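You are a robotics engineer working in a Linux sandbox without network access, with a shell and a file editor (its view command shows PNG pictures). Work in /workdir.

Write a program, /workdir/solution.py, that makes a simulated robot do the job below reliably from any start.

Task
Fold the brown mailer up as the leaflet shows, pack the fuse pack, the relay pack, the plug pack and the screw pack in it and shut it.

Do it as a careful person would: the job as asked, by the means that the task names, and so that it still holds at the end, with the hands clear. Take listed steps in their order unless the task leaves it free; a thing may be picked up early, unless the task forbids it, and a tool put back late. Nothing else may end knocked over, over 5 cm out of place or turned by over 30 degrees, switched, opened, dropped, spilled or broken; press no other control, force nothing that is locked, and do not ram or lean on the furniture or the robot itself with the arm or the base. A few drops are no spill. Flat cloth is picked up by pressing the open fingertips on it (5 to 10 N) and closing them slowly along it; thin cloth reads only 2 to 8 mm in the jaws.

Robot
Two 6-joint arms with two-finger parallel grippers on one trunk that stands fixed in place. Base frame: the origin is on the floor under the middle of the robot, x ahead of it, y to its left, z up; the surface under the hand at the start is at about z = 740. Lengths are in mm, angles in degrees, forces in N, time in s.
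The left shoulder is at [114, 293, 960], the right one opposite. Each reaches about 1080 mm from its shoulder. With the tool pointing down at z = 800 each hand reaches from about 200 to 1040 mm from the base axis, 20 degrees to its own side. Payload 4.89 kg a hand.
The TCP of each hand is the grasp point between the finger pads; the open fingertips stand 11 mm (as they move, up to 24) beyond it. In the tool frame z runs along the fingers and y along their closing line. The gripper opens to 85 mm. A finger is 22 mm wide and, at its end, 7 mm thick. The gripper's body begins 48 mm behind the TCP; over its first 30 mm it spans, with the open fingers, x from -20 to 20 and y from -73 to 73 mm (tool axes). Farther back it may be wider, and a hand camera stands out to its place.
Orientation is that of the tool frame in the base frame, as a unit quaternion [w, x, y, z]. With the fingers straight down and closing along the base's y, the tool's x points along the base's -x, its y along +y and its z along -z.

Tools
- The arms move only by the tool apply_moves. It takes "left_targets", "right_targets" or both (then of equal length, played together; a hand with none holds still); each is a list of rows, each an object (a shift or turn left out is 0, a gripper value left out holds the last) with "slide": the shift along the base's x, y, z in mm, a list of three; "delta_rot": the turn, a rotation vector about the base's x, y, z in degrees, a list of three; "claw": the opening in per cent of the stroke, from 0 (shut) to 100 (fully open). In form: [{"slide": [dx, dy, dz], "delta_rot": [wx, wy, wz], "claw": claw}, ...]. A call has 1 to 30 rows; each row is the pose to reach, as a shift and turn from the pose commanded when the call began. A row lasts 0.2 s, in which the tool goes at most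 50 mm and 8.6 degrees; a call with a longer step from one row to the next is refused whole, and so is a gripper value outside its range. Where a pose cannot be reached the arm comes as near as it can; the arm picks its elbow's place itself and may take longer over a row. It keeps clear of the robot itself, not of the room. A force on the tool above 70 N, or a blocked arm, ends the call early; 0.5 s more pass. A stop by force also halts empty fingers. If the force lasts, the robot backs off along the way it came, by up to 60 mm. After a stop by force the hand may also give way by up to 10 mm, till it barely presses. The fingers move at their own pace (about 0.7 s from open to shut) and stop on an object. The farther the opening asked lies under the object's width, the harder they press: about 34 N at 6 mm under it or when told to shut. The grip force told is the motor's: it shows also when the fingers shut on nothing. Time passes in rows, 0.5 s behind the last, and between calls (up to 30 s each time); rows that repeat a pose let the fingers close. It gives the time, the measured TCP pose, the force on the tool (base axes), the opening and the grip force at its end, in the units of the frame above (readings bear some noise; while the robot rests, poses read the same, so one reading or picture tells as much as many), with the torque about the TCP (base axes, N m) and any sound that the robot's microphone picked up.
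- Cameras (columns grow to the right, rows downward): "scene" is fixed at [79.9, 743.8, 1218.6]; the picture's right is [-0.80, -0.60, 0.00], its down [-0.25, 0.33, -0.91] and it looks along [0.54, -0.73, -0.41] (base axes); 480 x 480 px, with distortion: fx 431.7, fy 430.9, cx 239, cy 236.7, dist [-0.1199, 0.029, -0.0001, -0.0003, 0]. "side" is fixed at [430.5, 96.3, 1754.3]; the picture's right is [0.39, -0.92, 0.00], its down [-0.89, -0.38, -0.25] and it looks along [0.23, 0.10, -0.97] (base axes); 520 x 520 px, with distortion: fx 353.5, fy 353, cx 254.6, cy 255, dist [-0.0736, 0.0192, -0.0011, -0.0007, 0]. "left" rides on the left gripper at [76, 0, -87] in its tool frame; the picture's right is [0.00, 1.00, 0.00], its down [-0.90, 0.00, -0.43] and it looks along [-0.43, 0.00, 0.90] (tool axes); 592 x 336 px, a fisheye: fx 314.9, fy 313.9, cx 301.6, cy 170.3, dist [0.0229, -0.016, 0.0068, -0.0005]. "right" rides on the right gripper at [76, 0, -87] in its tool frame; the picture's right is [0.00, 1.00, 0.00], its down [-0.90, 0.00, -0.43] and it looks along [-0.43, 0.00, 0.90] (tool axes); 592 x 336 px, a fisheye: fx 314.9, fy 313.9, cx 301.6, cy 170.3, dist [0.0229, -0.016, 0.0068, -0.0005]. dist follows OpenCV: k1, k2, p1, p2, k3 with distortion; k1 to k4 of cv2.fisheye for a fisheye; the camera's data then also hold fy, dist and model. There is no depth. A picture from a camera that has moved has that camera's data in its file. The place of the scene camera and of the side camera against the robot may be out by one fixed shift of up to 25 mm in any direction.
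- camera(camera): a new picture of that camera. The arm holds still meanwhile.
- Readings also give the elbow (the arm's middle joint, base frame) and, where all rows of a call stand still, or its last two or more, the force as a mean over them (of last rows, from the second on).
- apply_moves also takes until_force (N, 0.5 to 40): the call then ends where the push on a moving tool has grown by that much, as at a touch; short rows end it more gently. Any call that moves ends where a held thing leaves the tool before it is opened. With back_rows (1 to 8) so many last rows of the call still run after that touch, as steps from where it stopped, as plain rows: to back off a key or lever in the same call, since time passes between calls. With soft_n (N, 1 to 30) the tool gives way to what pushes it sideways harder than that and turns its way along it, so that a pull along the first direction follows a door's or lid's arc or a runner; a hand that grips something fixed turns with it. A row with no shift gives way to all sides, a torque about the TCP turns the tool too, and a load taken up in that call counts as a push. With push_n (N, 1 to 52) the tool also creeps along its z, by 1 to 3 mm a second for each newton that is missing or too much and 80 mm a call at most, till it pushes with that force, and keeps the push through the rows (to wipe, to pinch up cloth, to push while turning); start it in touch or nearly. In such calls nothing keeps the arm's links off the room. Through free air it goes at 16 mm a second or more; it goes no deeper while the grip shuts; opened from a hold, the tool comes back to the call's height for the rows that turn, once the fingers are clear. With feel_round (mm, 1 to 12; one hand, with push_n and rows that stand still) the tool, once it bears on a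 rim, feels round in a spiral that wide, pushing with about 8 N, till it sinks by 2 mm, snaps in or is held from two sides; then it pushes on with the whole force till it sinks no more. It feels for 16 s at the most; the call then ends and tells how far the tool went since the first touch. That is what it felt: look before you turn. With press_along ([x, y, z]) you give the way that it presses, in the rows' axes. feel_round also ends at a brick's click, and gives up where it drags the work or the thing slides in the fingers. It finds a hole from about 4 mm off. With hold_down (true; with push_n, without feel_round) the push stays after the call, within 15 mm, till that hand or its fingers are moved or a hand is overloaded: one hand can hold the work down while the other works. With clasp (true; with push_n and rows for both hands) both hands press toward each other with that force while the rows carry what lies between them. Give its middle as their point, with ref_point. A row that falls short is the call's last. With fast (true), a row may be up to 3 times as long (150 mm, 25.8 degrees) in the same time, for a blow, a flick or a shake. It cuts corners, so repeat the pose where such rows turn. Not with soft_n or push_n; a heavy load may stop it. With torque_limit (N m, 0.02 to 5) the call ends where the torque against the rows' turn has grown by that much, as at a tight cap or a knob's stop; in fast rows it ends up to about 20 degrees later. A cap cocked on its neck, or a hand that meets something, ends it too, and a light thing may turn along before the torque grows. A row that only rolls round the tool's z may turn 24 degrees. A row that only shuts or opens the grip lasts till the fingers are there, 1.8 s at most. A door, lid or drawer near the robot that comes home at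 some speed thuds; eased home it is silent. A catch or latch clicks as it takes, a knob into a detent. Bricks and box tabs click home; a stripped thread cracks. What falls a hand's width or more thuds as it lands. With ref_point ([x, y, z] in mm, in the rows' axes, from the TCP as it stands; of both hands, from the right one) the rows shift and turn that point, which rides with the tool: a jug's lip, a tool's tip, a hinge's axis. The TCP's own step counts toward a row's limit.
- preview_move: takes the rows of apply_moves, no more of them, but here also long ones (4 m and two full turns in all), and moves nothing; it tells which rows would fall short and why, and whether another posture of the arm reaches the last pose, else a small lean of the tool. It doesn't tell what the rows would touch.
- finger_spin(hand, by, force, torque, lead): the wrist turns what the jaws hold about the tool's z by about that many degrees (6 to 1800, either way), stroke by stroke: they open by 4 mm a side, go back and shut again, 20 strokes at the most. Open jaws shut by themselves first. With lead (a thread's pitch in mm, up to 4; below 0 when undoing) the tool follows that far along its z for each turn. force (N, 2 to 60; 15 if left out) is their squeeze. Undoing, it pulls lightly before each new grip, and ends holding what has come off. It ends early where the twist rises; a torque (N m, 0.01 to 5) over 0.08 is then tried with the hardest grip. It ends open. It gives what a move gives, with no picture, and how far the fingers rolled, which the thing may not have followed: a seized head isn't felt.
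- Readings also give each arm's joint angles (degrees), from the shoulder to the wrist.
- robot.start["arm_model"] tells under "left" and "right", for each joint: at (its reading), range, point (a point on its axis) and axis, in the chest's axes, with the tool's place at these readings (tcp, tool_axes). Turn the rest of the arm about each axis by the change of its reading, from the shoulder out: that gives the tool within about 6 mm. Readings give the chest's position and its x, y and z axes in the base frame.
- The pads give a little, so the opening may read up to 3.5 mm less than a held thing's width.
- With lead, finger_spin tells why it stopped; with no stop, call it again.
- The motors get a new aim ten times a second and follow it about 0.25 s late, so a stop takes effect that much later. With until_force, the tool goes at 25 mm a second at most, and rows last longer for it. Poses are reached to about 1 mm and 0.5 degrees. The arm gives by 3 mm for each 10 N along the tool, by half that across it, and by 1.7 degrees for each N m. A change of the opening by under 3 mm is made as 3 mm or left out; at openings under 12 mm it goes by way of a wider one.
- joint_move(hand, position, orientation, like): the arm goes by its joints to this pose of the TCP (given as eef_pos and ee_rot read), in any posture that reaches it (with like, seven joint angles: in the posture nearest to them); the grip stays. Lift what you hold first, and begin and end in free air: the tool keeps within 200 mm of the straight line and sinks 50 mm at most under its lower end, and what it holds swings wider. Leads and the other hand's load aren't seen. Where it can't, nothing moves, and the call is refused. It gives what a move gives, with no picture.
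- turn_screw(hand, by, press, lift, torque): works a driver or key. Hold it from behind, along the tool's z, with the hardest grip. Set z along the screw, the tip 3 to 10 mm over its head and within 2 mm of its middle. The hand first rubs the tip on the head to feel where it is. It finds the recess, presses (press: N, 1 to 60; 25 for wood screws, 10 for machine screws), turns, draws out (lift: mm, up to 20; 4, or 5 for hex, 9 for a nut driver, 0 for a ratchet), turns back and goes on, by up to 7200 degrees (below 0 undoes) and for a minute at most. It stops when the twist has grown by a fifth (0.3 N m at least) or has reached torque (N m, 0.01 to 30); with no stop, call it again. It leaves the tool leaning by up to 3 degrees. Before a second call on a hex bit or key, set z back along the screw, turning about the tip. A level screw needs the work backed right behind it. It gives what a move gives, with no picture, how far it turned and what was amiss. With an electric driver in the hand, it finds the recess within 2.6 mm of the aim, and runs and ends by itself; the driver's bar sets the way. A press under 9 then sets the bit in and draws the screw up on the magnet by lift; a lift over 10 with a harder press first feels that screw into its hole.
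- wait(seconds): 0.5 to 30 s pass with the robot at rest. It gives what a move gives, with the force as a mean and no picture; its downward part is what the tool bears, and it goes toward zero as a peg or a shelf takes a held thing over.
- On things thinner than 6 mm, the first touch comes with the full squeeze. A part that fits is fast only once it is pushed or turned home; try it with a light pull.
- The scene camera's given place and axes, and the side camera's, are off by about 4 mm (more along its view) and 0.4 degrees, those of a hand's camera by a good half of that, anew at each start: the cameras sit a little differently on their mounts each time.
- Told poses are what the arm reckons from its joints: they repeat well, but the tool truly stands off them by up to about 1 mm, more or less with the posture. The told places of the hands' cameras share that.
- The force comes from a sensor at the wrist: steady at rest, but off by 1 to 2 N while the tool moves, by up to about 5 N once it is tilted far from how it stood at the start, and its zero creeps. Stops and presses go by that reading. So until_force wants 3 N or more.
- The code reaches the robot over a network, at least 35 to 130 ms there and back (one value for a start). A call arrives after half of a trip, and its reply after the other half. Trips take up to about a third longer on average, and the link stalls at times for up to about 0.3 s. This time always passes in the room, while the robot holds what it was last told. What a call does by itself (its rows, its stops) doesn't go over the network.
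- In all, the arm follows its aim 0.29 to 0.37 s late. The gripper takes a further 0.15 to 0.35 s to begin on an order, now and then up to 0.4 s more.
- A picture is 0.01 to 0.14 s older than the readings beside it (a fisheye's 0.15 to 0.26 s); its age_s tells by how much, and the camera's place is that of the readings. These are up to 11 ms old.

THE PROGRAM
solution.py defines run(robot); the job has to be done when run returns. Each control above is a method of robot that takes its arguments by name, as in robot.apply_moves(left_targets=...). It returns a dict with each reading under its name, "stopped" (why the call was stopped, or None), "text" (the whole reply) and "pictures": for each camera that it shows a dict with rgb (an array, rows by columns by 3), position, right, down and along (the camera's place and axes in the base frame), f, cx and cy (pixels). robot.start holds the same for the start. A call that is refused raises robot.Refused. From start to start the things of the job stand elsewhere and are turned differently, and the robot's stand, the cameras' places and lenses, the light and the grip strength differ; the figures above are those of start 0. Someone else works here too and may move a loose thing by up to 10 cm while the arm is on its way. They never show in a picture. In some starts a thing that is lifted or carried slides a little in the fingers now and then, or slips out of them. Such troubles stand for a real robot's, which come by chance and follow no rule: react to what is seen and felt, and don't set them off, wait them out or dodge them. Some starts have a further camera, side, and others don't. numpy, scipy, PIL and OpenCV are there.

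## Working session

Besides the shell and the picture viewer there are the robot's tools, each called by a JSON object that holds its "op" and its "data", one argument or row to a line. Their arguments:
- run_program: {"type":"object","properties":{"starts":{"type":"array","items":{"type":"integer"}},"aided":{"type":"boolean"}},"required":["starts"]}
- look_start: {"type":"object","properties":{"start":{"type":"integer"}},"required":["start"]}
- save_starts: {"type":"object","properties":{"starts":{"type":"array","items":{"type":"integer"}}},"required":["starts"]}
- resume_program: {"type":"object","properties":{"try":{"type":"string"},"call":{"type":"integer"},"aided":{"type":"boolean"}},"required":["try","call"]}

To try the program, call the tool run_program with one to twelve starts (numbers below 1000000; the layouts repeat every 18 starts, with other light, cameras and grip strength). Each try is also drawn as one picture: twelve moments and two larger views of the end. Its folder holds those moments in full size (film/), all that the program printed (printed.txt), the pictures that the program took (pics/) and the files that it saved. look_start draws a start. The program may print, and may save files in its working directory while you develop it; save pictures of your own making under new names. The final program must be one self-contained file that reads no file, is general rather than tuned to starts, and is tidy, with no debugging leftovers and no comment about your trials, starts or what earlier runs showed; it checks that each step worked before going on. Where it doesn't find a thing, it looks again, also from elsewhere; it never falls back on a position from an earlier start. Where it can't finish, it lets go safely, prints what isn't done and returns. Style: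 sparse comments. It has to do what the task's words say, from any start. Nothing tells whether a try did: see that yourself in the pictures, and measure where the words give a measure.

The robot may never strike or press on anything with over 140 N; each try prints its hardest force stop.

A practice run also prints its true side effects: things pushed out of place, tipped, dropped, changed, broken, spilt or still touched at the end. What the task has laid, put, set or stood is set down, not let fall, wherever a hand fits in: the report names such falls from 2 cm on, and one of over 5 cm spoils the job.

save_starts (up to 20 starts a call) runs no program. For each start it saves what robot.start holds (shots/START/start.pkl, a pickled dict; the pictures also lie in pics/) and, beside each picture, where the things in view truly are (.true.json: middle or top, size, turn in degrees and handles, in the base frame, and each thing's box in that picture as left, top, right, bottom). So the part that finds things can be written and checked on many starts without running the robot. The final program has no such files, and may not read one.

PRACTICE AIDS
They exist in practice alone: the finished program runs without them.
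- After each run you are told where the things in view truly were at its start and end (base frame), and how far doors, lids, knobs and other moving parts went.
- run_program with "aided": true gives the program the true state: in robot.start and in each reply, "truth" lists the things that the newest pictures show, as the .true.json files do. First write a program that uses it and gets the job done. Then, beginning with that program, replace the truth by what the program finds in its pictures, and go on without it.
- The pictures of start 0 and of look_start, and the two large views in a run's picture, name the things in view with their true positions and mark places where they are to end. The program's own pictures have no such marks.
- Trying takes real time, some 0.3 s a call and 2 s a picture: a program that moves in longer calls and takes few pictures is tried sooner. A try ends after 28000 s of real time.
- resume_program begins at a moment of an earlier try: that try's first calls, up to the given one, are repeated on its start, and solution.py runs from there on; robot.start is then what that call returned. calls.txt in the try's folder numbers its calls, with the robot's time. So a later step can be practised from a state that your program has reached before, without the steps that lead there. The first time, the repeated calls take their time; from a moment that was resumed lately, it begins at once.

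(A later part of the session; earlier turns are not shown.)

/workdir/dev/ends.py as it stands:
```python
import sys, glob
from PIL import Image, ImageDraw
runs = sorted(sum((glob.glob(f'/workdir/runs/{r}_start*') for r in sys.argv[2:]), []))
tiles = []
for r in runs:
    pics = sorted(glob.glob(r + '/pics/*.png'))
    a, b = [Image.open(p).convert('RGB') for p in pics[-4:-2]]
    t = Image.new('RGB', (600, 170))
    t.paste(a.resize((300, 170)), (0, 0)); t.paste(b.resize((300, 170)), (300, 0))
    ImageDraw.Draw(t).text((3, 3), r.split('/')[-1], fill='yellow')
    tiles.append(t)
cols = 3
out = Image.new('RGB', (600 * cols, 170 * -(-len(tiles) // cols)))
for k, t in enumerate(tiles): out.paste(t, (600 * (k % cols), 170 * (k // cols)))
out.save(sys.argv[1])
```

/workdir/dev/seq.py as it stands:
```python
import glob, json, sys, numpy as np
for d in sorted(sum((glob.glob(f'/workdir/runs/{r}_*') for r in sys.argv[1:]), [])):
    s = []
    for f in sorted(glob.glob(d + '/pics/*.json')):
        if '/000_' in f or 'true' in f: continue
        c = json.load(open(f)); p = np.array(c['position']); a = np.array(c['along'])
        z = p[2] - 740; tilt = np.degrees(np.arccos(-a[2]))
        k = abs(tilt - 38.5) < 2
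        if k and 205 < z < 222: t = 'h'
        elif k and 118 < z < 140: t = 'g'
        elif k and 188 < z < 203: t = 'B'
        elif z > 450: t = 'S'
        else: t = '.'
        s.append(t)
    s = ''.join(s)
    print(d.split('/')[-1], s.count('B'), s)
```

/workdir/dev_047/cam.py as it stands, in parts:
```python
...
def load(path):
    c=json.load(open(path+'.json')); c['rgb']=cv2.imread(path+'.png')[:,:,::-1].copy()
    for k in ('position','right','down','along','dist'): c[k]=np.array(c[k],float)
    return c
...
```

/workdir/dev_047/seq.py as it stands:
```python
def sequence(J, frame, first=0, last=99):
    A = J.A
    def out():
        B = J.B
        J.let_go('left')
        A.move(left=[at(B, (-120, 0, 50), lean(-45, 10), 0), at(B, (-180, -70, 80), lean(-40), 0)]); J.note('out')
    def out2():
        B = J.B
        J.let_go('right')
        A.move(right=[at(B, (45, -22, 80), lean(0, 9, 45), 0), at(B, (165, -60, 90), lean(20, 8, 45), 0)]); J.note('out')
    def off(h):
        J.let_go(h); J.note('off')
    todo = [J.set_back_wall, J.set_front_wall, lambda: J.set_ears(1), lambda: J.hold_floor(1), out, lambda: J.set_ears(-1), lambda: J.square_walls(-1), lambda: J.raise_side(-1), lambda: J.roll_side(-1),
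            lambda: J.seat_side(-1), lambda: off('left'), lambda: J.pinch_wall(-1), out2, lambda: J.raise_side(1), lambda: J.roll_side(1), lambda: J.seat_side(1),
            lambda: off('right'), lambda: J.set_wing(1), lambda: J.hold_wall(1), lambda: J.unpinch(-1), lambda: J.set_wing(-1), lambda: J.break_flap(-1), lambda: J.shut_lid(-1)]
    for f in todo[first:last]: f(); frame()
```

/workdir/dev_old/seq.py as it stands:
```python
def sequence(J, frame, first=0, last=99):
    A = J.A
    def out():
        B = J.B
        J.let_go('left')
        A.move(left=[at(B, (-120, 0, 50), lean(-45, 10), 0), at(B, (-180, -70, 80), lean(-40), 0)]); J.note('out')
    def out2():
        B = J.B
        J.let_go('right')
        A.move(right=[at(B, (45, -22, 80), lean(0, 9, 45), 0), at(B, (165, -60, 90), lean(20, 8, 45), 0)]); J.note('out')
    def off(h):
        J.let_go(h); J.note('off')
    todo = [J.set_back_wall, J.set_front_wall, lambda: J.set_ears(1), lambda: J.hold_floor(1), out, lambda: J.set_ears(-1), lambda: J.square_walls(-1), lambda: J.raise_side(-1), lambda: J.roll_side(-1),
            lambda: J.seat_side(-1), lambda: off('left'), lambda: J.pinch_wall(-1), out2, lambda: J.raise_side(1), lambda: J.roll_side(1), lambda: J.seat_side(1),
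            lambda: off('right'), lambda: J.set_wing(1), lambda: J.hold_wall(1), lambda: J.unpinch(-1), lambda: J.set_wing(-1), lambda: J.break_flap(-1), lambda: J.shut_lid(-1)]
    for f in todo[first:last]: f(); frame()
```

View /workdir/dev/b.png

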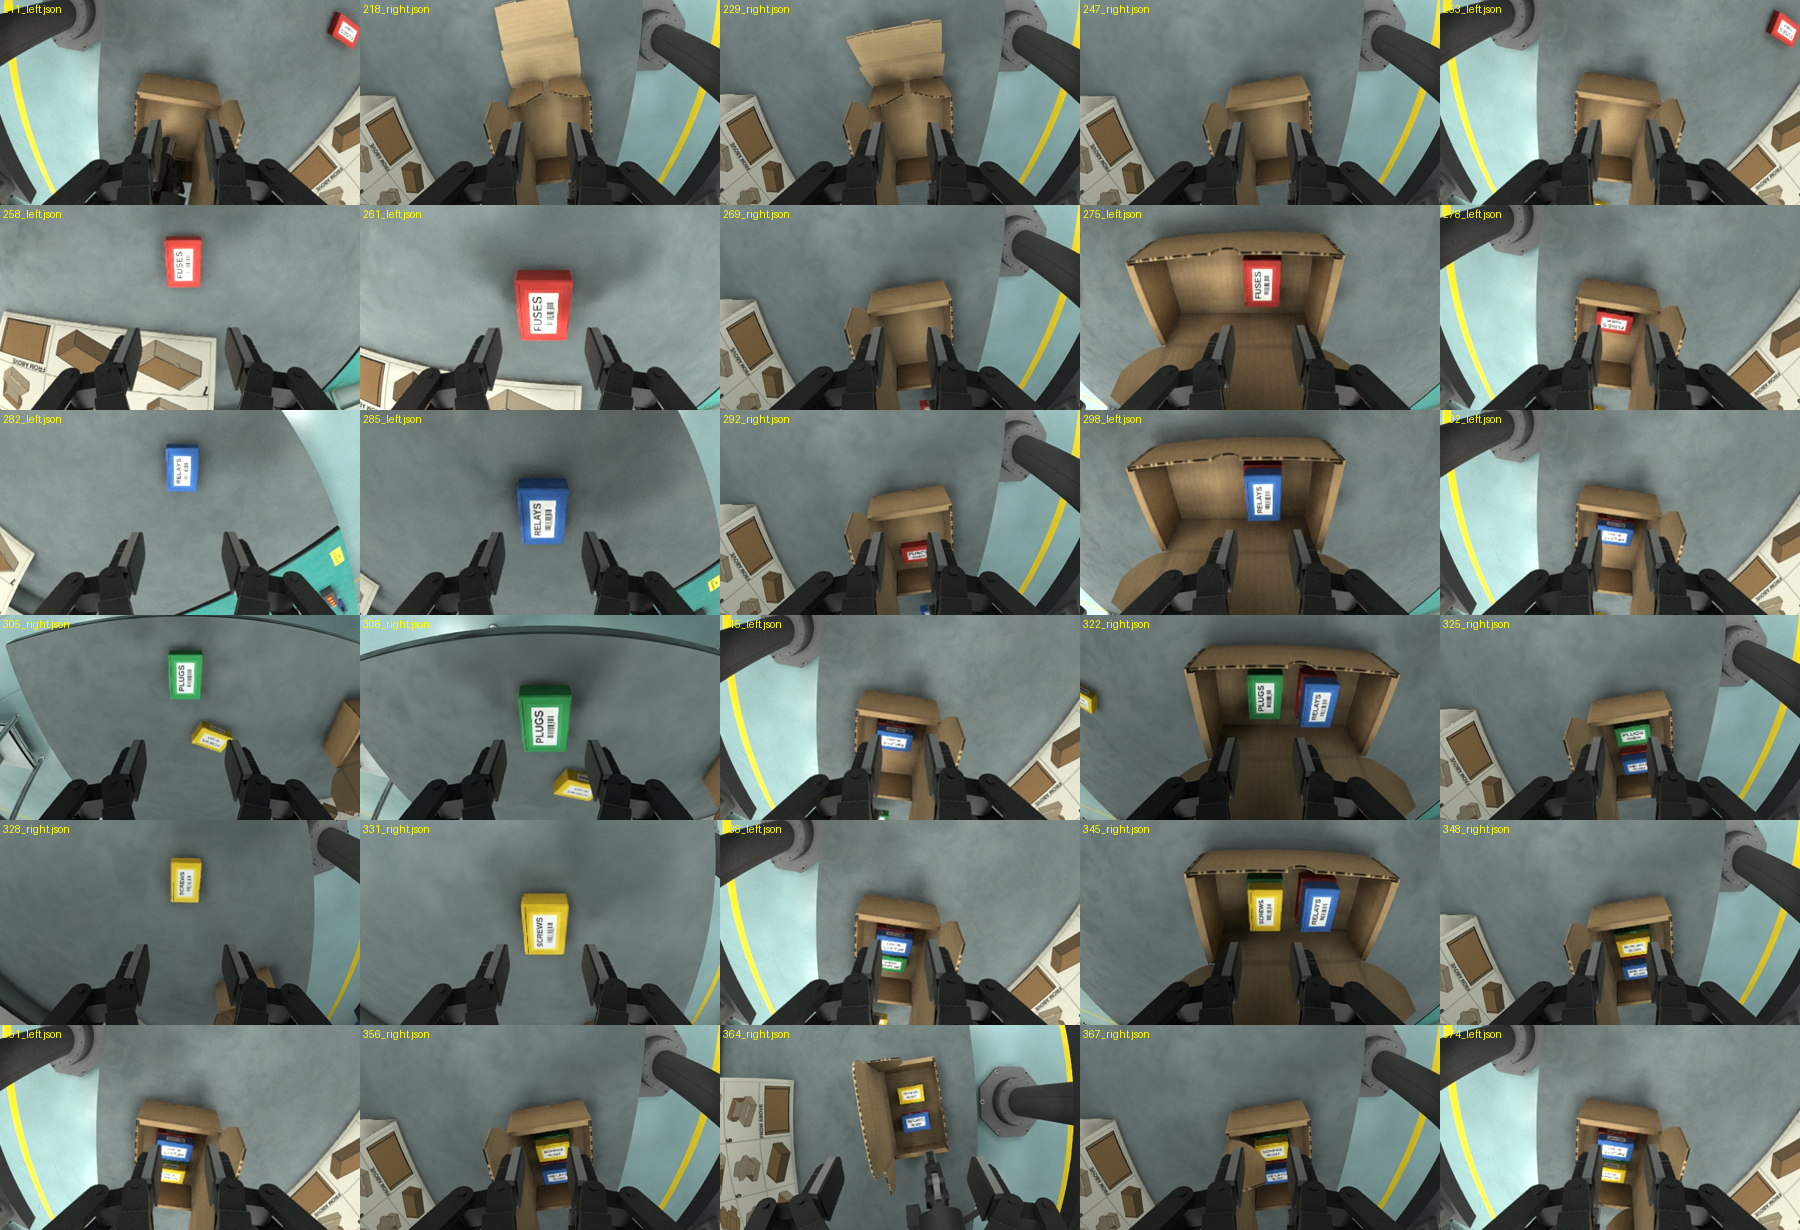

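{"op": "run_program", "data": {
  "starts": [360009,396010,432011,468012,504013,540014,576015,612016,648017]
}}

```text
start 360009: the program ran to its end; ended at 768 s after 400 calls; force stops 0; side effects: none; picture: runs/073_start360009/film.png
truly, at the start (base frame, mm): brown mailer middle [563.0, 103.0, 741.0], turned -113.0 degrees; fuse pack middle [601.0, 422.0, 748.0], turned 176.0 degrees; brown mailer inside top [566.0, 102.0, 743.0], turned -113.0 degrees; relay pack middle [730.0, 314.0, 748.0], turned 90.0 degrees; plug pack middle [602.0, -226.0, 748.0], turned -131.0 degrees; screw pack middle [627.0, -142.0, 748.0], turned 125.0 degrees; brown mailer right inner wall middle [490.0, -70.0, 741.0], turned to 0.0 degrees (shut 90.0, open 0.0); brown mailer right wall top middle [503.0, -40.0, 741.0], turned to 0.0 degrees (shut 90.0, open 0.0); brown mailer right back ear middle [595.0, -33.0, 741.0], turned to 0.0 degrees (shut 90.0, open 0.0); brown mailer right outer wall middle [515.0, -10.0, 741.0], turned to -0.0 degrees (shut 90.0, open 0.0); brown mailer left inner wall middle [635.0, 277.0, 741.0], turned to 0.0 degrees (shut 90.0, open 0.0); brown mailer right lid wing middle [676.0, -56.0, 741.0], turned to 0.0 degrees (shut 90.0, open 0.0); brown mailer left wall top middle [623.0, 247.0, 741.0], turned to 0.0 degrees (shut 90.0, open 0.0); brown mailer left front ear middle [531.0, 240.0, 741.0], turned to -0.0 degrees (shut 90.0, open 0.0); brown mailer left outer wall middle [610.0, 217.0, 741.0], turned to -0.0 degrees (shut 90.0, open 0.0); brown mailer right front ear middle [443.0, 30.0, 741.0], turned to -0.0 degrees (shut 90.0, open 0.0)
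truly, at the end (base frame, mm): brown mailer middle [591.0, 1.0, 741.0], turned -86.0 degrees; fuse pack middle [591.0, 29.0, 751.0], turned -176.0 degrees; brown mailer inside top [595.0, 1.0, 743.0], turned -86.0 degrees; relay pack middle [590.0, 29.0, 768.0], turned -176.0 degrees; plug pack middle [594.0, -27.0, 751.0], turned -176.0 degrees; brown mailer left wall top middle [585.0, 91.0, 800.0], turned to 93.9 degrees (shut 90.0, open 0.0); brown mailer right wall top middle [597.0, -89.0, 800.0], turned to 93.3 degrees (shut 90.0, open 0.0); brown mailer left outer wall middle [585.0, 94.0, 771.0], turned to 89.5 degrees (shut 90.0, open 0.0); brown mailer right front ear middle [567.0, -91.0, 770.0], turned to 89.5 degrees (shut 90.0, open 0.0); brown mailer right outer wall middle [598.0, -92.0, 771.0], turned to 89.5 degrees (shut 90.0, open 0.0); brown mailer left lid wing middle [586.0, 83.0, 779.0], turned to 90.0 degrees (shut 90.0, open 0.0); brown mailer left front ear middle [554.0, 89.0, 770.0], turned to 89.5 degrees (shut 90.0, open 0.0); brown mailer left inner wall middle [585.0, 87.0, 771.0], turned to 85.4 degrees (shut 90.0, open 0.0); brown mailer left back ear middle [615.0, 93.0, 769.0], turned to 89.5 degrees (shut 90.0, open 0.0); brown mailer right lid wing middle [597.0, -81.0, 779.0], turned to 90.1 degrees (shut 90.0, open 0.0); brown mailer right inner wall middle [597.0, -85.0, 771.0], turned to 86.0 degrees (shut 90.0, open 0.0)
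truly, parts that move: brown mailer right inner wall turns from 90 (shut) to 0 (open) degrees: 0 at the start, 0 to 110.3 on the way, 86 at the end; brown mailer right wall top turns from 90 (shut) to 0 (open) degrees: 0 at the start, 0 to 99.1 on the way, 93.3 at the end; brown mailer right back ear turns from 90 (shut) to 0 (open) degrees: 0 at the start, -75.4 to 146.3 on the way, 89.5 at the end; brown mailer right outer wall turns from 90 (shut) to 0 (open) degrees: -0 at the start, -0 to 90.4 on the way, 89.5 at the end; brown mailer left inner wall turns from 90 (shut) to 0 (open) degrees: 0 at the start, -0.1 to 100.3 on the way, 85.4 at the end; brown mailer right lid wing turns from 90 (shut) to 0 (open) degrees: 0 at the start, 0 to 152.6 on the way, 90.1 at the end; brown mailer left wall top turns from 90 (shut) to 0 (open) degrees: 0 at the start, -0.8 to 99.4 on the way, 93.9 at the end; brown mailer left front ear turns from 90 (shut) to 0 (open) degrees: -0 at the start, -73 to 143.1 on the way, 89.5 at the end
The mailer is folded, packed and shut.

start 396010: the program ran to its end; ended at 826 s after 431 calls; force stops 0; side effects: none; picture: runs/073_start396010/film.png
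truly, at the start (base frame, mm): brown mailer middle [602.0, 111.0, 741.0], turned -55.0 degrees; fuse pack middle [535.0, 393.0, 748.0], turned 96.0 degrees; brown mailer inside top [606.0, 113.0, 743.0], turned -55.0 degrees; relay pack middle [716.0, 461.0, 748.0], turned -135.0 degrees; plug pack middle [553.0, -189.0, 748.0], turned -100.0 degrees; screw pack middle [690.0, -242.0, 748.0], turned -61.0 degrees; brown mailer right front ear middle [600.0, -29.0, 741.0], turned to -0.0 degrees (shut 90.0, open 0.0); brown mailer right inner wall middle [710.0, -43.0, 741.0], turned to 0.0 degrees (shut 90.0, open 0.0); brown mailer right wall top middle [692.0, -16.0, 741.0], turned to 0.0 degrees (shut 90.0, open 0.0); brown mailer left lid wing middle [679.0, 291.0, 741.0], turned to 0.0 degrees (shut 90.0, open 0.0); brown mailer left back ear middle [604.0, 251.0, 741.0], turned to 0.0 degrees (shut 90.0, open 0.0); brown mailer left inner wall middle [494.0, 265.0, 741.0], turned to 0.0 degrees (shut 90.0, open 0.0); brown mailer right outer wall middle [673.0, 10.0, 741.0], turned to -0.0 degrees (shut 90.0, open 0.0); brown mailer left wall top middle [513.0, 239.0, 741.0], turned to 0.0 degrees (shut 90.0, open 0.0); brown mailer left outer wall middle [532.0, 212.0, 741.0], turned to -0.0 degrees (shut 90.0, open 0.0); brown mailer front wall middle [534.0, 63.0, 741.0], turned to 0.0 degrees (shut 90.0, open 0.0)
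truly, at the end (base frame, mm): brown mailer middle [570.0, -15.0, 741.0], turned -87.0 degrees; fuse pack middle [569.0, 14.0, 751.0], turned -177.0 degrees; brown mailer inside top [574.0, -15.0, 743.0], turned -87.0 degrees; relay pack middle [569.0, 14.0, 768.0], turned -177.0 degrees; plug pack middle [573.0, -42.0, 751.0], turned -177.0 degrees; screw pack middle [572.0, -43.0, 768.0], turned 3.0 degrees; brown mailer right wall top middle [574.0, -106.0, 800.0], turned to 93.0 degrees (shut 90.0, open 0.0); brown mailer right outer wall middle [575.0, -109.0, 771.0], turned to 89.5 degrees (shut 90.0, open 0.0); brown mailer right front ear middle [544.0, -107.0, 770.0], turned to 89.5 degrees (shut 90.0, open 0.0); brown mailer right lid wing middle [574.0, -97.0, 778.0], turned to 90.6 degrees (shut 90.0, open 0.0); brown mailer right inner wall middle [574.0, -102.0, 771.0], turned to 86.3 degrees (shut 90.0, open 0.0); brown mailer left wall top middle [566.0, 75.0, 800.0], turned to 93.4 degrees (shut 90.0, open 0.0); brown mailer right back ear middle [604.0, -104.0, 769.0], turned to 89.5 degrees (shut 90.0, open 0.0); brown mailer left outer wall middle [565.0, 78.0, 771.0], turned to 89.5 degrees (shut 90.0, open 0.0); brown mailer left back ear middle [595.0, 76.0, 769.0], turned to 89.5 degrees (shut 90.0, open 0.0); brown mailer left lid wing middle [566.0, 67.0, 778.0], turned to 89.6 degrees (shut 90.0, open 0.0)
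truly, parts that move: brown mailer right front ear turns from 90 (shut) to 0 (open) degrees: -0 at the start, -72.1 to 143.9 on the way, 89.5 at the end; brown mailer right inner wall turns from 90 (shut) to 0 (open) degrees: 0 at the start, 0 to 110.1 on the way, 86.3 at the end; brown mailer right wall top turns from 90 (shut) to 0 (open) degrees: 0 at the start, 0 to 99.2 on the way, 93 at the end; brown mailer left lid wing turns from 90 (shut) to 0 (open) degrees: 0 at the start, 0 to 152.2 on the way, 89.6 at the end; brown mailer left back ear turns from 90 (shut) to 0 (open) degrees: 0 at the start, -75.6 to 144.2 on the way, 89.5 at the end; brown mailer left inner wall turns from 90 (shut) to 0 (open) degrees: 0 at the start, 0 to 107.8 on the way, 85.9 at the end; brown mailer right outer wall turns from 90 (shut) to 0 (open) degrees: -0 at the start, -0 to 90.5 on the way, 89.5 at the end; brown mailer left wall top turns from 90 (shut) to 0 (open) degrees: 0 at the start, -0.8 to 98.5 on the way, 93.4 at the end
The mailer is folded, packed and shut.

start 432011: the program ran to its end; ended at 768 s after 399 calls; force stops 0; side effects: none; picture: runs/073_start432011/film.png
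truly, at the start (base frame, mm): brown mailer middle [496.0, -71.0, 741.0], turned -98.0 degrees; fuse pack middle [501.0, 215.0, 748.0], turned 23.0 degrees; brown mailer inside top [500.0, -72.0, 743.0], turned -98.0 degrees; relay pack middle [730.0, 155.0, 748.0], turned -130.0 degrees; plug pack middle [553.0, -350.0, 748.0], turned 0.0 degrees; screw pack middle [736.0, -233.0, 748.0], turned -122.0 degrees; brown mailer right lid wing middle [646.0, -198.0, 741.0], turned to 0.0 degrees (shut 90.0, open 0.0); brown mailer right back ear middle [561.0, -196.0, 741.0], turned to 0.0 degrees (shut 90.0, open 0.0); brown mailer left inner wall middle [523.0, 115.0, 741.0], turned to 0.0 degrees (shut 90.0, open 0.0); brown mailer left wall top middle [518.0, 83.0, 741.0], turned to 0.0 degrees (shut 90.0, open 0.0); brown mailer left outer wall middle [514.0, 50.0, 741.0], turned to -0.0 degrees (shut 90.0, open 0.0); brown mailer left back ear middle [594.0, 29.0, 741.0], turned to 0.0 degrees (shut 90.0, open 0.0); brown mailer right inner wall middle [469.0, -258.0, 741.0], turned to 0.0 degrees (shut 90.0, open 0.0); brown mailer right wall top middle [474.0, -226.0, 741.0], turned to 0.0 degrees (shut 90.0, open 0.0); brown mailer right outer wall middle [479.0, -193.0, 741.0], turned to -0.0 degrees (shut 90.0, open 0.0); brown mailer left front ear middle [431.0, 53.0, 741.0], turned to -0.0 degrees (shut 90.0, open 0.0)
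truly, at the end (base frame, mm): brown mailer middle [611.0, -5.0, 741.0], turned -86.0 degrees; fuse pack middle [609.0, 24.0, 751.0], turned 4.0 degrees; brown mailer inside top [615.0, -5.0, 743.0], turned -86.0 degrees; relay pack middle [609.0, 24.0, 768.0], turned -176.0 degrees; plug pack middle [613.0, -33.0, 751.0], turned 4.0 degrees; screw pack middle [613.0, -33.0, 768.0], turned -176.0 degrees; brown mailer right wall top middle [617.0, -95.0, 800.0], turned to 93.8 degrees (shut 90.0, open 0.0); brown mailer left wall top middle [604.0, 85.0, 800.0], turned to 93.4 degrees (shut 90.0, open 0.0); brown mailer right front ear middle [586.0, -97.0, 770.0], turned to 89.5 degrees (shut 90.0, open 0.0); brown mailer right outer wall middle [617.0, -98.0, 771.0], turned to 89.5 degrees (shut 90.0, open 0.0); brown mailer right lid wing middle [617.0, -86.0, 778.0], turned to 90.3 degrees (shut 90.0, open 0.0); brown mailer left outer wall middle [604.0, 88.0, 771.0], turned to 89.5 degrees (shut 90.0, open 0.0); brown mailer right inner wall middle [617.0, -91.0, 771.0], turned to 85.5 degrees (shut 90.0, open 0.0); brown mailer left front ear middle [574.0, 83.0, 770.0], turned to 89.5 degrees (shut 90.0, open 0.0); brown mailer left lid wing middle [605.0, 77.0, 778.0], turned to 91.1 degrees (shut 90.0, open 0.0); brown mailer left inner wall middle [604.0, 81.0, 771.0], turned to 85.9 degrees (shut 90.0, open 0.0)
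truly, parts that move: brown mailer right lid wing turns from 90 (shut) to 0 (open) degrees: 0 at the start, 0 to 153.3 on the way, 90.3 at the end; brown mailer right back ear turns from 90 (shut) to 0 (open) degrees: 0 at the start, -76.2 to 144.4 on the way, 89.5 at the end; brown mailer left inner wall turns from 90 (shut) to 0 (open) degrees: 0 at the start, 0 to 99.6 on the way, 85.9 at the end; brown mailer left wall top turns from 90 (shut) to 0 (open) degrees: 0 at the start, -0.8 to 99.3 on the way, 93.4 at the end; brown mailer left outer wall turns from 90 (shut) to 0 (open) degrees: -0 at the start, -0 to 90.5 on the way, 89.5 at the end; brown mailer left back ear turns from 90 (shut) to 0 (open) degrees: 0 at the start, -76.2 to 147.6 on the way, 89.5 at the end; brown mailer right inner wall turns from 90 (shut) to 0 (open) degrees: 0 at the start, 0 to 99.1 on the way, 85.5 at the end; brown mailer right wall top turns from 90 (shut) to 0 (open) degrees: 0 at the start, 0 to 99.2 on the way, 93.8 at the end
The mailer is folded, packed and shut.

start 468012: the program ran to its end; ended at 824 s after 448 calls; force stops 0; side effects: none; picture: runs/073_start468012/film.png
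truly, at the start (base frame, mm): brown mailer middle [821.0, -45.0, 741.0], turned 108.0 degrees; fuse pack middle [706.0, 236.0, 748.0], turned -27.0 degrees; brown mailer inside top [818.0, -46.0, 743.0], turned 108.0 degrees; relay pack middle [686.0, 317.0, 748.0], turned -168.0 degrees; plug pack middle [874.0, -356.0, 748.0], turned 54.0 degrees; screw pack middle [683.0, -304.0, 748.0], turned -148.0 degrees; brown mailer left lid wing middle [696.0, -195.0, 741.0], turned to 0.0 degrees (shut 90.0, open 0.0); brown mailer right lid wing middle [632.0, 2.0, 741.0], turned to 0.0 degrees (shut 90.0, open 0.0); brown mailer left back ear middle [778.0, -178.0, 741.0], turned to 0.0 degrees (shut 90.0, open 0.0); brown mailer tuck flap middle [590.0, -120.0, 741.0], turned to -0.0 degrees (shut 90.0, open 0.0); brown mailer right back ear middle [708.0, 38.0, 741.0], turned to 0.0 degrees (shut 90.0, open 0.0); brown mailer lid middle [664.0, -96.0, 741.0], turned to -0.0 degrees (shut 90.0, open 0.0); brown mailer right inner wall middle [763.0, 134.0, 741.0], turned to 0.0 degrees (shut 90.0, open 0.0); brown mailer right wall top middle [773.0, 103.0, 741.0], turned to 0.0 degrees (shut 90.0, open 0.0); brown mailer left inner wall middle [880.0, -224.0, 741.0], turned to 0.0 degrees (shut 90.0, open 0.0); brown mailer left wall top middle [870.0, -193.0, 741.0], turned to 0.0 degrees (shut 90.0, open 0.0)
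truly, at the end (base frame, mm): brown mailer middle [621.0, 2.0, 741.0], turned -88.0 degrees; fuse pack middle [620.0, 31.0, 751.0], turned 2.0 degrees; brown mailer inside top [625.0, 2.0, 743.0], turned -88.0 degrees; relay pack middle [620.0, 31.0, 768.0], turned -178.0 degrees; plug pack middle [622.0, -26.0, 751.0], turned 2.0 degrees; screw pack middle [622.0, -26.0, 768.0], turned -178.0 degrees; brown mailer left wall top middle [618.0, 92.0, 800.0], turned to 93.1 degrees (shut 90.0, open 0.0); brown mailer right wall top middle [624.0, -88.0, 800.0], turned to 93.7 degrees (shut 90.0, open 0.0); brown mailer left outer wall middle [617.0, 95.0, 771.0], turned to 89.5 degrees (shut 90.0, open 0.0); brown mailer left front ear middle [587.0, 91.0, 770.0], turned to 89.5 degrees (shut 90.0, open 0.0); brown mailer right front ear middle [594.0, -90.0, 770.0], turned to 89.5 degrees (shut 90.0, open 0.0); brown mailer left lid wing middle [618.0, 84.0, 778.0], turned to 89.9 degrees (shut 90.0, open 0.0); brown mailer right outer wall middle [625.0, -92.0, 771.0], turned to 89.5 degrees (shut 90.0, open 0.0); brown mailer left inner wall middle [618.0, 88.0, 771.0], turned to 86.2 degrees (shut 90.0, open 0.0); brown mailer right lid wing middle [624.0, -80.0, 778.0], turned to 89.3 degrees (shut 90.0, open 0.0); brown mailer left back ear middle [647.0, 93.0, 769.0], turned to 89.5 degrees (shut 90.0, open 0.0)
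truly, parts that move: brown mailer left lid wing turns from 90 (shut) to 0 (open) degrees: 0 at the start, -0.2 to 152.1 on the way, 89.9 at the end; brown mailer right lid wing turns from 90 (shut) to 0 (open) degrees: 0 at the start, -0.1 to 151.4 on the way, 89.3 at the end; brown mailer left back ear turns from 90 (shut) to 0 (open) degrees: 0 at the start, -76.1 to 144.3 on the way, 89.5 at the end; brown mailer tuck flap turns from 90 (shut) to 0 (open) degrees: -0 at the start, -0.3 to 117.6 on the way, 90.1 at the end; brown mailer right back ear turns from 90 (shut) to 0 (open) degrees: 0 at the start, -76.1 to 143.8 on the way, 89.5 at the end; brown mailer lid turns from 90 (shut) to 0 (open) degrees: -0 at the start, -2.7 to 89.5 on the way, 89.5 at the end; brown mailer right inner wall turns from 90 (shut) to 0 (open) degrees: 0 at the start, 0 to 110.7 on the way, 85.6 at the end; brown mailer right wall top turns from 90 (shut) to 0 (open) degrees: 0 at the start, 0 to 99.1 on the way, 93.7 at the end
The mailer is folded, packed and shut.

start 504013: the program ran to its end; ended at 741 s after 382 calls; force stops 0; side effects: none; picture: runs/073_start504013/film.png
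truly, at the start (base frame, mm): brown mailer middle [734.0, -22.0, 741.0], turned -99.0 degrees; fuse pack middle [741.0, 449.0, 748.0], turned 168.0 degrees; brown mailer inside top [737.0, -23.0, 743.0], turned -99.0 degrees; relay pack middle [629.0, 275.0, 748.0], turned 103.0 degrees; plug pack middle [644.0, -278.0, 748.0], turned 118.0 degrees; screw pack middle [981.0, -196.0, 748.0], turned -16.0 degrees; brown mailer left inner wall middle [762.0, 164.0, 741.0], turned to 0.0 degrees (shut 90.0, open 0.0); brown mailer right front ear middle [635.0, -122.0, 741.0], turned to -0.0 degrees (shut 90.0, open 0.0); brown mailer right inner wall middle [705.0, -208.0, 741.0], turned to 0.0 degrees (shut 90.0, open 0.0); brown mailer left wall top middle [757.0, 132.0, 741.0], turned to 0.0 degrees (shut 90.0, open 0.0); brown mailer right wall top middle [710.0, -176.0, 741.0], turned to 0.0 degrees (shut 90.0, open 0.0); brown mailer left front ear middle [670.0, 103.0, 741.0], turned to -0.0 degrees (shut 90.0, open 0.0); brown mailer right outer wall middle [715.0, -144.0, 741.0], turned to -0.0 degrees (shut 90.0, open 0.0); brown mailer left outer wall middle [752.0, 99.0, 741.0], turned to -0.0 degrees (shut 90.0, open 0.0); brown mailer front wall middle [651.0, -10.0, 741.0], turned to 0.0 degrees (shut 90.0, open 0.0); brown mailer right back ear middle [798.0, -147.0, 741.0], turned to 0.0 degrees (shut 90.0, open 0.0)
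truly, at the end (base frame, mm): brown mailer middle [644.0, -3.0, 741.0], turned -85.0 degrees; fuse pack middle [643.0, 25.0, 751.0], turned -175.0 degrees; brown mailer inside top [648.0, -3.0, 743.0], turned -85.0 degrees; relay pack middle [643.0, 24.0, 768.0], turned -175.0 degrees; plug pack middle [647.0, -32.0, 751.0], turned -175.0 degrees; screw pack middle [647.0, -33.0, 768.0], turned 5.0 degrees; brown mailer right wall top middle [651.0, -93.0, 800.0], turned to 93.4 degrees (shut 90.0, open 0.0); brown mailer left wall top middle [636.0, 87.0, 800.0], turned to 93.7 degrees (shut 90.0, open 0.0); brown mailer right front ear middle [621.0, -96.0, 770.0], turned to 89.5 degrees (shut 90.0, open 0.0); brown mailer left front ear middle [606.0, 84.0, 770.0], turned to 89.5 degrees (shut 90.0, open 0.0); brown mailer right outer wall middle [652.0, -96.0, 771.0], turned to 89.5 degrees (shut 90.0, open 0.0); brown mailer left outer wall middle [636.0, 90.0, 771.0], turned to 89.5 degrees (shut 90.0, open 0.0); brown mailer right lid wing middle [651.0, -85.0, 778.0], turned to 90.9 degrees (shut 90.0, open 0.0); brown mailer right inner wall middle [651.0, -89.0, 771.0], turned to 85.9 degrees (shut 90.0, open 0.0); brown mailer left lid wing middle [638.0, 78.0, 778.0], turned to 91.3 degrees (shut 90.0, open 0.0); brown mailer left inner wall middle [637.0, 83.0, 771.0], turned to 85.6 degrees (shut 90.0, open 0.0)
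truly, parts that move: brown mailer left inner wall turns from 90 (shut) to 0 (open) degrees: 0 at the start, -0.1 to 103 on the way, 85.6 at the end; brown mailer right front ear turns from 90 (shut) to 0 (open) degrees: -0 at the start, -73.3 to 140.2 on the way, 89.5 at the end; brown mailer right inner wall turns from 90 (shut) to 0 (open) degrees: 0 at the start, 0 to 109.7 on the way, 85.9 at the end; brown mailer left wall top turns from 90 (shut) to 0 (open) degrees: 0 at the start, -0.8 to 99.3 on the way, 93.7 at the end; brown mailer right wall top turns from 90 (shut) to 0 (open) degrees: 0 at the start, 0 to 98.5 on the way, 93.4 at the end; brown mailer left front ear turns from 90 (shut) to 0 (open) degrees: -0 at the start, -73.3 to 145.2 on the way, 89.5 at the end; brown mailer right outer wall turns from 90 (shut) to 0 (open) degrees: -0 at the start, -0 to 90.5 on the way, 89.5 at the end; brown mailer left outer wall turns from 90 (shut) to 0 (open) degrees: -0 at the start, -0 to 90.4 on the way, 89.5 at the end
The mailer is folded, packed and shut.

start 540014: the program ran to its end; ended at 750 s after 383 calls; force stops 0; side effects: none; picture: runs/073_start540014/film.png
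truly, at the start (base frame, mm): brown mailer middle [595.0, -6.0, 741.0], turned -69.0 degrees; fuse pack middle [473.0, 277.0, 748.0], turned 43.0 degrees; brown mailer inside top [598.0, -4.0, 743.0], turned -69.0 degrees; relay pack middle [524.0, 370.0, 748.0], turned 46.0 degrees; plug pack middle [467.0, -149.0, 748.0], turned -80.0 degrees; screw pack middle [638.0, -314.0, 748.0], turned -15.0 degrees; brown mailer left inner wall middle [528.0, 170.0, 741.0], turned to 0.0 degrees (shut 90.0, open 0.0); brown mailer left back ear middle [631.0, 130.0, 741.0], turned to 0.0 degrees (shut 90.0, open 0.0); brown mailer left wall top middle [540.0, 140.0, 741.0], turned to 0.0 degrees (shut 90.0, open 0.0); brown mailer left lid wing middle [713.0, 150.0, 741.0], turned to 0.0 degrees (shut 90.0, open 0.0); brown mailer left outer wall middle [551.0, 109.0, 741.0], turned to -0.0 degrees (shut 90.0, open 0.0); brown mailer right inner wall middle [661.0, -182.0, 741.0], turned to 0.0 degrees (shut 90.0, open 0.0); brown mailer right wall top middle [650.0, -151.0, 741.0], turned to 0.0 degrees (shut 90.0, open 0.0); brown mailer left front ear middle [478.0, 72.0, 741.0], turned to -0.0 degrees (shut 90.0, open 0.0); brown mailer right front ear middle [558.0, -141.0, 741.0], turned to -0.0 degrees (shut 90.0, open 0.0); brown mailer right outer wall middle [638.0, -121.0, 741.0], turned to -0.0 degrees (shut 90.0, open 0.0)
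truly, at the end (base frame, mm): brown mailer middle [548.0, -13.0, 741.0], turned -87.0 degrees; fuse pack middle [547.0, 15.0, 751.0], turned 3.0 degrees; brown mailer inside top [552.0, -12.0, 743.0], turned -87.0 degrees; relay pack middle [547.0, 16.0, 768.0], turned 3.0 degrees; plug pack middle [549.0, -41.0, 751.0], turned 3.0 degrees; screw pack middle [549.0, -41.0, 768.0], turned 3.0 degrees; brown mailer right wall top middle [552.0, -103.0, 800.0], turned to 93.0 degrees (shut 90.0, open 0.0); brown mailer right outer wall middle [552.0, -106.0, 771.0], turned to 89.5 degrees (shut 90.0, open 0.0); brown mailer right lid wing middle [552.0, -95.0, 778.0], turned to 89.7 degrees (shut 90.0, open 0.0); brown mailer right front ear middle [521.0, -104.0, 770.0], turned to 89.5 degrees (shut 90.0, open 0.0); brown mailer left wall top middle [543.0, 77.0, 800.0], turned to 93.0 degrees (shut 90.0, open 0.0); brown mailer right inner wall middle [552.0, -99.0, 771.0], turned to 86.3 degrees (shut 90.0, open 0.0); brown mailer right back ear middle [582.0, -101.0, 769.0], turned to 89.5 degrees (shut 90.0, open 0.0); brown mailer left outer wall middle [543.0, 81.0, 771.0], turned to 89.5 degrees (shut 90.0, open 0.0); brown mailer left back ear middle [573.0, 79.0, 769.0], turned to 89.5 degrees (shut 90.0, open 0.0); brown mailer left lid wing middle [544.0, 69.0, 778.0], turned to 89.6 degrees (shut 90.0, open 0.0)
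truly, parts that move: brown mailer left inner wall turns from 90 (shut) to 0 (open) degrees: 0 at the start, -0.1 to 100.1 on the way, 86.3 at the end; brown mailer left back ear turns from 90 (shut) to 0 (open) degrees: 0 at the start, -76.7 to 145.3 on the way, 89.5 at the end; brown mailer left wall top turns from 90 (shut) to 0 (open) degrees: 0 at the start, -0.8 to 99 on the way, 93 at the end; brown mailer left lid wing turns from 90 (shut) to 0 (open) degrees: 0 at the start, 0 to 152 on the way, 89.6 at the end; brown mailer left outer wall turns from 90 (shut) to 0 (open) degrees: -0 at the start, -0.1 to 90.5 on the way, 89.5 at the end; brown mailer right inner wall turns from 90 (shut) to 0 (open) degrees: 0 at the start, 0 to 113.5 on the way, 86.3 at the end; brown mailer right wall top turns from 90 (shut) to 0 (open) degrees: 0 at the start, 0 to 98.7 on the way, 93 at the end; brown mailer left front ear turns from 90 (shut) to 0 (open) degrees: -0 at the start, -71.9 to 145.8 on the way, 89.5 at the end
The mailer is folded, packed and shut.

start 576015: the program ran to its end; ended at 774 s after 421 calls; force stops 0; side effects: none; picture: runs/073_start576015/film.png
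truly, at the start (base frame, mm): brown mailer middle [582.0, -37.0, 741.0], turned -95.0 degrees; fuse pack middle [725.0, 245.0, 748.0], turned -85.0 degrees; brown mailer inside top [586.0, -38.0, 743.0], turned -95.0 degrees; relay pack middle [742.0, 168.0, 748.0], turned -168.0 degrees; plug pack middle [636.0, -408.0, 748.0], turned -126.0 degrees; screw pack middle [736.0, -233.0, 748.0], turned -72.0 degrees; brown mailer right inner wall middle [567.0, -225.0, 741.0], turned to 0.0 degrees (shut 90.0, open 0.0); brown mailer right wall top middle [570.0, -193.0, 741.0], turned to 0.0 degrees (shut 90.0, open 0.0); brown mailer left inner wall middle [598.0, 150.0, 741.0], turned to 0.0 degrees (shut 90.0, open 0.0); brown mailer left wall top middle [595.0, 118.0, 741.0], turned to 0.0 degrees (shut 90.0, open 0.0); brown mailer right outer wall middle [572.0, -160.0, 741.0], turned to -0.0 degrees (shut 90.0, open 0.0); brown mailer right back ear middle [655.0, -157.0, 741.0], turned to 0.0 degrees (shut 90.0, open 0.0); brown mailer left outer wall middle [592.0, 85.0, 741.0], turned to -0.0 degrees (shut 90.0, open 0.0); brown mailer left back ear middle [673.0, 69.0, 741.0], turned to 0.0 degrees (shut 90.0, open 0.0); brown mailer right front ear middle [491.0, -144.0, 741.0], turned to -0.0 degrees (shut 90.0, open 0.0); brown mailer right lid wing middle [739.0, -154.0, 741.0], turned to 0.0 degrees (shut 90.0, open 0.0)
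truly, at the end (base frame, mm): brown mailer middle [617.0, -9.0, 741.0], turned -85.0 degrees; fuse pack middle [615.0, 19.0, 751.0], turned 5.0 degrees; brown mailer inside top [621.0, -8.0, 743.0], turned -85.0 degrees; relay pack middle [615.0, 19.0, 768.0], turned -175.0 degrees; plug pack middle [619.0, -37.0, 751.0], turned -174.0 degrees; screw pack middle [620.0, -36.0, 768.0], turned 5.0 degrees; brown mailer right wall top middle [625.0, -98.0, 800.0], turned to 93.4 degrees (shut 90.0, open 0.0); brown mailer left wall top middle [609.0, 81.0, 800.0], turned to 93.4 degrees (shut 90.0, open 0.0); brown mailer right front ear middle [595.0, -101.0, 770.0], turned to 89.5 degrees (shut 90.0, open 0.0); brown mailer right outer wall middle [626.0, -102.0, 771.0], turned to 89.5 degrees (shut 90.0, open 0.0); brown mailer right lid wing middle [625.0, -90.0, 778.0], turned to 90.0 degrees (shut 90.0, open 0.0); brown mailer right inner wall middle [625.0, -95.0, 771.0], turned to 85.9 degrees (shut 90.0, open 0.0); brown mailer left outer wall middle [608.0, 85.0, 771.0], turned to 89.5 degrees (shut 90.0, open 0.0); brown mailer left front ear middle [578.0, 78.0, 770.0], turned to 89.5 degrees (shut 90.0, open 0.0); brown mailer right back ear middle [655.0, -96.0, 769.0], turned to 89.5 degrees (shut 90.0, open 0.0); brown mailer left lid wing middle [610.0, 73.0, 778.0], turned to 89.8 degrees (shut 90.0, open 0.0)
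truly, parts that move: brown mailer right inner wall turns from 90 (shut) to 0 (open) degrees: 0 at the start, 0 to 99.9 on the way, 85.9 at the end; brown mailer right wall top turns from 90 (shut) to 0 (open) degrees: 0 at the start, 0 to 99.2 on the way, 93.4 at the end; brown mailer left inner wall turns from 90 (shut) to 0 (open) degrees: 0 at the start, 0 to 104.4 on the way, 85.9 at the end; brown mailer left wall top turns from 90 (shut) to 0 (open) degrees: 0 at the start, -0.8 to 99.3 on the way, 93.4 at the end; brown mailer right outer wall turns from 90 (shut) to 0 (open) degrees: -0 at the start, -0 to 90.5 on the way, 89.5 at the end; brown mailer right back ear turns from 90 (shut) to 0 (open) degrees: 0 at the start, -76.6 to 143.6 on the way, 89.5 at the end; brown mailer left outer wall turns from 90 (shut) to 0 (open) degrees: -0 at the start, -0 to 90.5 on the way, 89.5 at the end; brown mailer left back ear turns from 90 (shut) to 0 (open) degrees: 0 at the start, -76.6 to 143.9 on the way, 89.5 at the end
The mailer is folded, packed and shut.

start 612016: the program ran to its end; ended at 793 s after 436 calls; force stops 0; side effects: none; picture: runs/073_start612016/film.png
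truly, at the start (base frame, mm): brown mailer middle [812.0, -57.0, 741.0], turned 74.0 degrees; fuse pack middle [550.0, 203.0, 748.0], turned 59.0 degrees; brown mailer inside top [808.0, -55.0, 743.0], turned 74.0 degrees; relay pack middle [824.0, 231.0, 748.0], turned 13.0 degrees; plug pack middle [594.0, -241.0, 748.0], turned 154.0 degrees; screw pack middle [628.0, -437.0, 748.0], turned -165.0 degrees; brown mailer left lid wing middle [624.0, -110.0, 741.0], turned to 0.0 degrees (shut 90.0, open 0.0); brown mailer left back ear middle [701.0, -143.0, 741.0], turned to 0.0 degrees (shut 90.0, open 0.0); brown mailer left inner wall middle [760.0, -237.0, 741.0], turned to 0.0 degrees (shut 90.0, open 0.0); brown mailer left wall top middle [769.0, -206.0, 741.0], turned to 0.0 degrees (shut 90.0, open 0.0); brown mailer left outer wall middle [778.0, -175.0, 741.0], turned to -0.0 degrees (shut 90.0, open 0.0); brown mailer right lid wing middle [681.0, 89.0, 741.0], turned to 0.0 degrees (shut 90.0, open 0.0); brown mailer lid middle [653.0, -10.0, 741.0], turned to -0.0 degrees (shut 90.0, open 0.0); brown mailer tuck flap middle [578.0, 11.0, 741.0], turned to -0.0 degrees (shut 90.0, open 0.0); brown mailer right back ear middle [765.0, 75.0, 741.0], turned to 0.0 degrees (shut 90.0, open 0.0); brown mailer back wall middle [732.0, -33.0, 741.0], turned to -0.0 degrees (shut 90.0, open 0.0)
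truly, at the end (base frame, mm): brown mailer middle [622.0, -15.0, 741.0], turned -87.0 degrees; fuse pack middle [620.0, 13.0, 751.0], turned 4.0 degrees; brown mailer inside top [626.0, -15.0, 743.0], turned -87.0 degrees; relay pack middle [621.0, 13.0, 768.0], turned 4.0 degrees; plug pack middle [624.0, -44.0, 751.0], turned -176.0 degrees; screw pack middle [623.0, -44.0, 768.0], turned -176.0 degrees; brown mailer right wall top middle [627.0, -106.0, 800.0], turned to 93.7 degrees (shut 90.0, open 0.0); brown mailer right front ear middle [596.0, -107.0, 770.0], turned to 89.5 degrees (shut 90.0, open 0.0); brown mailer right outer wall middle [627.0, -109.0, 771.0], turned to 89.5 degrees (shut 90.0, open 0.0); brown mailer right lid wing middle [627.0, -98.0, 778.0], turned to 89.3 degrees (shut 90.0, open 0.0); brown mailer right inner wall middle [627.0, -102.0, 771.0], turned to 85.6 degrees (shut 90.0, open 0.0); brown mailer left wall top middle [616.0, 75.0, 800.0], turned to 93.5 degrees (shut 90.0, open 0.0); brown mailer right back ear middle [657.0, -104.0, 769.0], turned to 89.5 degrees (shut 90.0, open 0.0); brown mailer left outer wall middle [616.0, 78.0, 771.0], turned to 89.5 degrees (shut 90.0, open 0.0); brown mailer left front ear middle [586.0, 73.0, 770.0], turned to 89.5 degrees (shut 90.0, open 0.0); brown mailer left lid wing middle [617.0, 67.0, 778.0], turned to 89.5 degrees (shut 90.0, open 0.0)
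truly, parts that move: brown mailer left lid wing turns from 90 (shut) to 0 (open) degrees: 0 at the start, 0 to 152 on the way, 89.5 at the end; brown mailer left back ear turns from 90 (shut) to 0 (open) degrees: 0 at the start, -76.2 to 144.9 on the way, 89.5 at the end; brown mailer left inner wall turns from 90 (shut) to 0 (open) degrees: 0 at the start, -0.1 to 110.3 on the way, 85.8 at the end; brown mailer left wall top turns from 90 (shut) to 0 (open) degrees: 0 at the start, -0.8 to 99.3 on the way, 93.5 at the end; brown mailer left outer wall turns from 90 (shut) to 0 (open) degrees: -0 at the start, -0 to 90.5 on the way, 89.5 at the end; brown mailer right lid wing turns from 90 (shut) to 0 (open) degrees: 0 at the start, 0 to 151.7 on the way, 89.3 at the end; brown mailer lid turns from 90 (shut) to 0 (open) degrees: -0 at the start, -2.5 to 89.5 on the way, 89.4 at the end; brown mailer tuck flap turns from 90 (shut) to 0 (open) degrees: -0 at the start, -0.5 to 121.4 on the way, 90.2 at the end
The mailer is folded, packed and shut.

start 648017: the program ran to its end; ended at 782 s after 419 calls; force stops 0; side effects: none; picture: runs/073_start648017/film.png
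truly, at the start (base frame, mm): brown mailer middle [696.0, 132.0, 741.0], turned 0.0 degrees; fuse pack middle [708.0, 526.0, 748.0], turned 122.0 degrees; brown mailer inside top [696.0, 136.0, 743.0], turned 0.0 degrees; relay pack middle [886.0, 366.0, 748.0], turned 163.0 degrees; plug pack middle [673.0, -192.0, 748.0], turned 179.0 degrees; screw pack middle [803.0, -197.0, 748.0], turned 87.0 degrees; brown mailer left lid wing middle [594.0, 298.0, 741.0], turned to 0.0 degrees (shut 90.0, open 0.0); brown mailer left back ear middle [583.0, 215.0, 741.0], turned to 0.0 degrees (shut 90.0, open 0.0); brown mailer lid middle [697.0, 297.0, 741.0], turned to -0.0 degrees (shut 90.0, open 0.0); brown mailer tuck flap middle [698.0, 375.0, 741.0], turned to -0.0 degrees (shut 90.0, open 0.0); brown mailer back wall middle [697.0, 215.0, 741.0], turned to -0.0 degrees (shut 90.0, open 0.0); brown mailer left outer wall middle [573.0, 132.0, 741.0], turned to -0.0 degrees (shut 90.0, open 0.0); brown mailer left wall top middle [541.0, 133.0, 741.0], turned to 0.0 degrees (shut 90.0, open 0.0); brown mailer left inner wall middle [508.0, 133.0, 741.0], turned to 0.0 degrees (shut 90.0, open 0.0); brown mailer right lid wing middle [801.0, 297.0, 741.0], turned to 0.0 degrees (shut 90.0, open 0.0); brown mailer right back ear middle [810.0, 213.0, 741.0], turned to 0.0 degrees (shut 90.0, open 0.0)
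truly, at the end (base frame, mm): brown mailer middle [621.0, -16.0, 741.0], turned -86.0 degrees; fuse pack middle [620.0, 12.0, 751.0], turned -176.0 degrees; brown mailer inside top [625.0, -16.0, 743.0], turned -86.0 degrees; relay pack middle [622.0, 14.0, 768.0], turned -176.0 degrees; plug pack middle [623.0, -44.0, 751.0], turned -176.0 degrees; screw pack middle [623.0, -44.0, 768.0], turned 4.0 degrees; brown mailer right wall top middle [627.0, -106.0, 800.0], turned to 93.4 degrees (shut 90.0, open 0.0); brown mailer right front ear middle [597.0, -108.0, 770.0], turned to 89.5 degrees (shut 90.0, open 0.0); brown mailer right outer wall middle [627.0, -109.0, 771.0], turned to 89.5 degrees (shut 90.0, open 0.0); brown mailer right lid wing middle [627.0, -98.0, 778.0], turned to 90.6 degrees (shut 90.0, open 0.0); brown mailer right inner wall middle [627.0, -102.0, 771.0], turned to 85.9 degrees (shut 90.0, open 0.0); brown mailer left wall top middle [615.0, 74.0, 800.0], turned to 94.0 degrees (shut 90.0, open 0.0); brown mailer right back ear middle [657.0, -104.0, 769.0], turned to 89.5 degrees (shut 90.0, open 0.0); brown mailer left outer wall middle [615.0, 77.0, 771.0], turned to 89.6 degrees (shut 90.0, open 0.0); brown mailer left front ear middle [585.0, 72.0, 770.0], turned to 89.5 degrees (shut 90.0, open 0.0); brown mailer left lid wing middle [616.0, 66.0, 778.0], turned to 89.6 degrees (shut 90.0, open 0.0)
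truly, parts that move: brown mailer left lid wing turns from 90 (shut) to 0 (open) degrees: 0 at the start, 0 to 152 on the way, 89.6 at the end; brown mailer left back ear turns from 90 (shut) to 0 (open) degrees: 0 at the start, -76.1 to 146.9 on the way, 89.5 at the end; brown mailer lid turns from 90 (shut) to 0 (open) degrees: -0 at the start, -2.6 to 90.2 on the way, 90.2 at the end; brown mailer tuck flap turns from 90 (shut) to 0 (open) degrees: -0 at the start, -0.2 to 121.9 on the way, 89.4 at the end; brown mailer back wall turns from 90 (shut) to 0 (open) degrees: -0 at the start, -0 to 161.7 on the way, 91.1 at the end; brown mailer left outer wall turns from 90 (shut) to 0 (open) degrees: -0 at the start, -0 to 90.5 on the way, 89.6 at the end; brown mailer left wall top turns from 90 (shut) to 0 (open) degrees: 0 at the start, -0.8 to 99.1 on the way, 94 at the end; brown mailer left inner wall turns from 90 (shut) to 0 (open) degrees: 0 at the start, -0.1 to 103.7 on the way, 85.3 at the end
The mailer is folded, packed and shut.
```

```bash
cd /workdir && python3 dev/ends.py dev/a.png 073; python3 dev/seq.py 073; cat > dev/lastB.py <<'E'
import glob, json, sys, numpy as np
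from PIL import Image, ImageDraw
runs = sorted(sum((glob.glob(f'/workdir/runs/{r}_*') for r in sys.argv[2:]), []))
tiles=[]
for d in runs:
    last=None
    for f in sorted(glob.glob(d + '/pics/*.json')):
        if '/000_' in f or 'true' in f: continue
        c = json.load(open(f)); p = np.array(c['position']); a = np.array(c['along'])
        z = p[2] - 740; tilt = np.degrees(np.arccos(-a[2]))
        if abs(tilt - 38.5) < 2 and 188 < z < 203: last=f
    im=Image.open(last[:-5]+'.png').convert('RGB').resize((400,227))
    ImageDraw.Draw(im).text((3,3),d.split('/')[-1],fill='yellow'); tiles.append(im)
cols=4
out=Image.new('RGB',(400*cols,227*-(-len(tiles)//cols)))
for k,t in enumerate(tiles): out.paste(t,(400*(k%cols),227*(k//cols)))
out.save(sys.argv[1])
E
python3 dev/lastB.py dev/b.png 071 072 073; cmp solution.py runs/073_start648017/solution.py && echo same; wc solution.py
```

```text
073_start360009 4 SSSSSS..hghghg.......................hg.B.hg.B.hg.B.hg.B..............
073_start396010 4 SSSSSS..hgSSSS..hghg.......................hg.B.hg.B.hg.B.hg.B..............
073_start432011 4 SSSSSS..hghghg.......................hg.B.hg.B.hg.B.hg.B..............
073_start468012 4 SSSSSS..hghghg...................................hg.B.hg.B.hg.B.hg.B..............
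073_start504013 4 SSSSSS..hghg.......................hg.B.hg.B.hg.B.hg.B..............
073_start540014 4 SSSSSS..hghg.......................hg.B.hg.B.hg.B.hg.B..............
073_start576015 4 SSSSSS..hghghg.......................hg.B.hgSSSS..hg.B.hg.B.hg.B..............
073_start612016 5 SSSSSS..hghg...........................hg.B.hg.B.hg.B.hhhg.B.hg.B..............
073_start648017 4 SSSSSS..hghg...........................hg.B.hg.B.hg.B.hgSSSS..hg.B..............
same
 1399  9106 65592 solution.py
```

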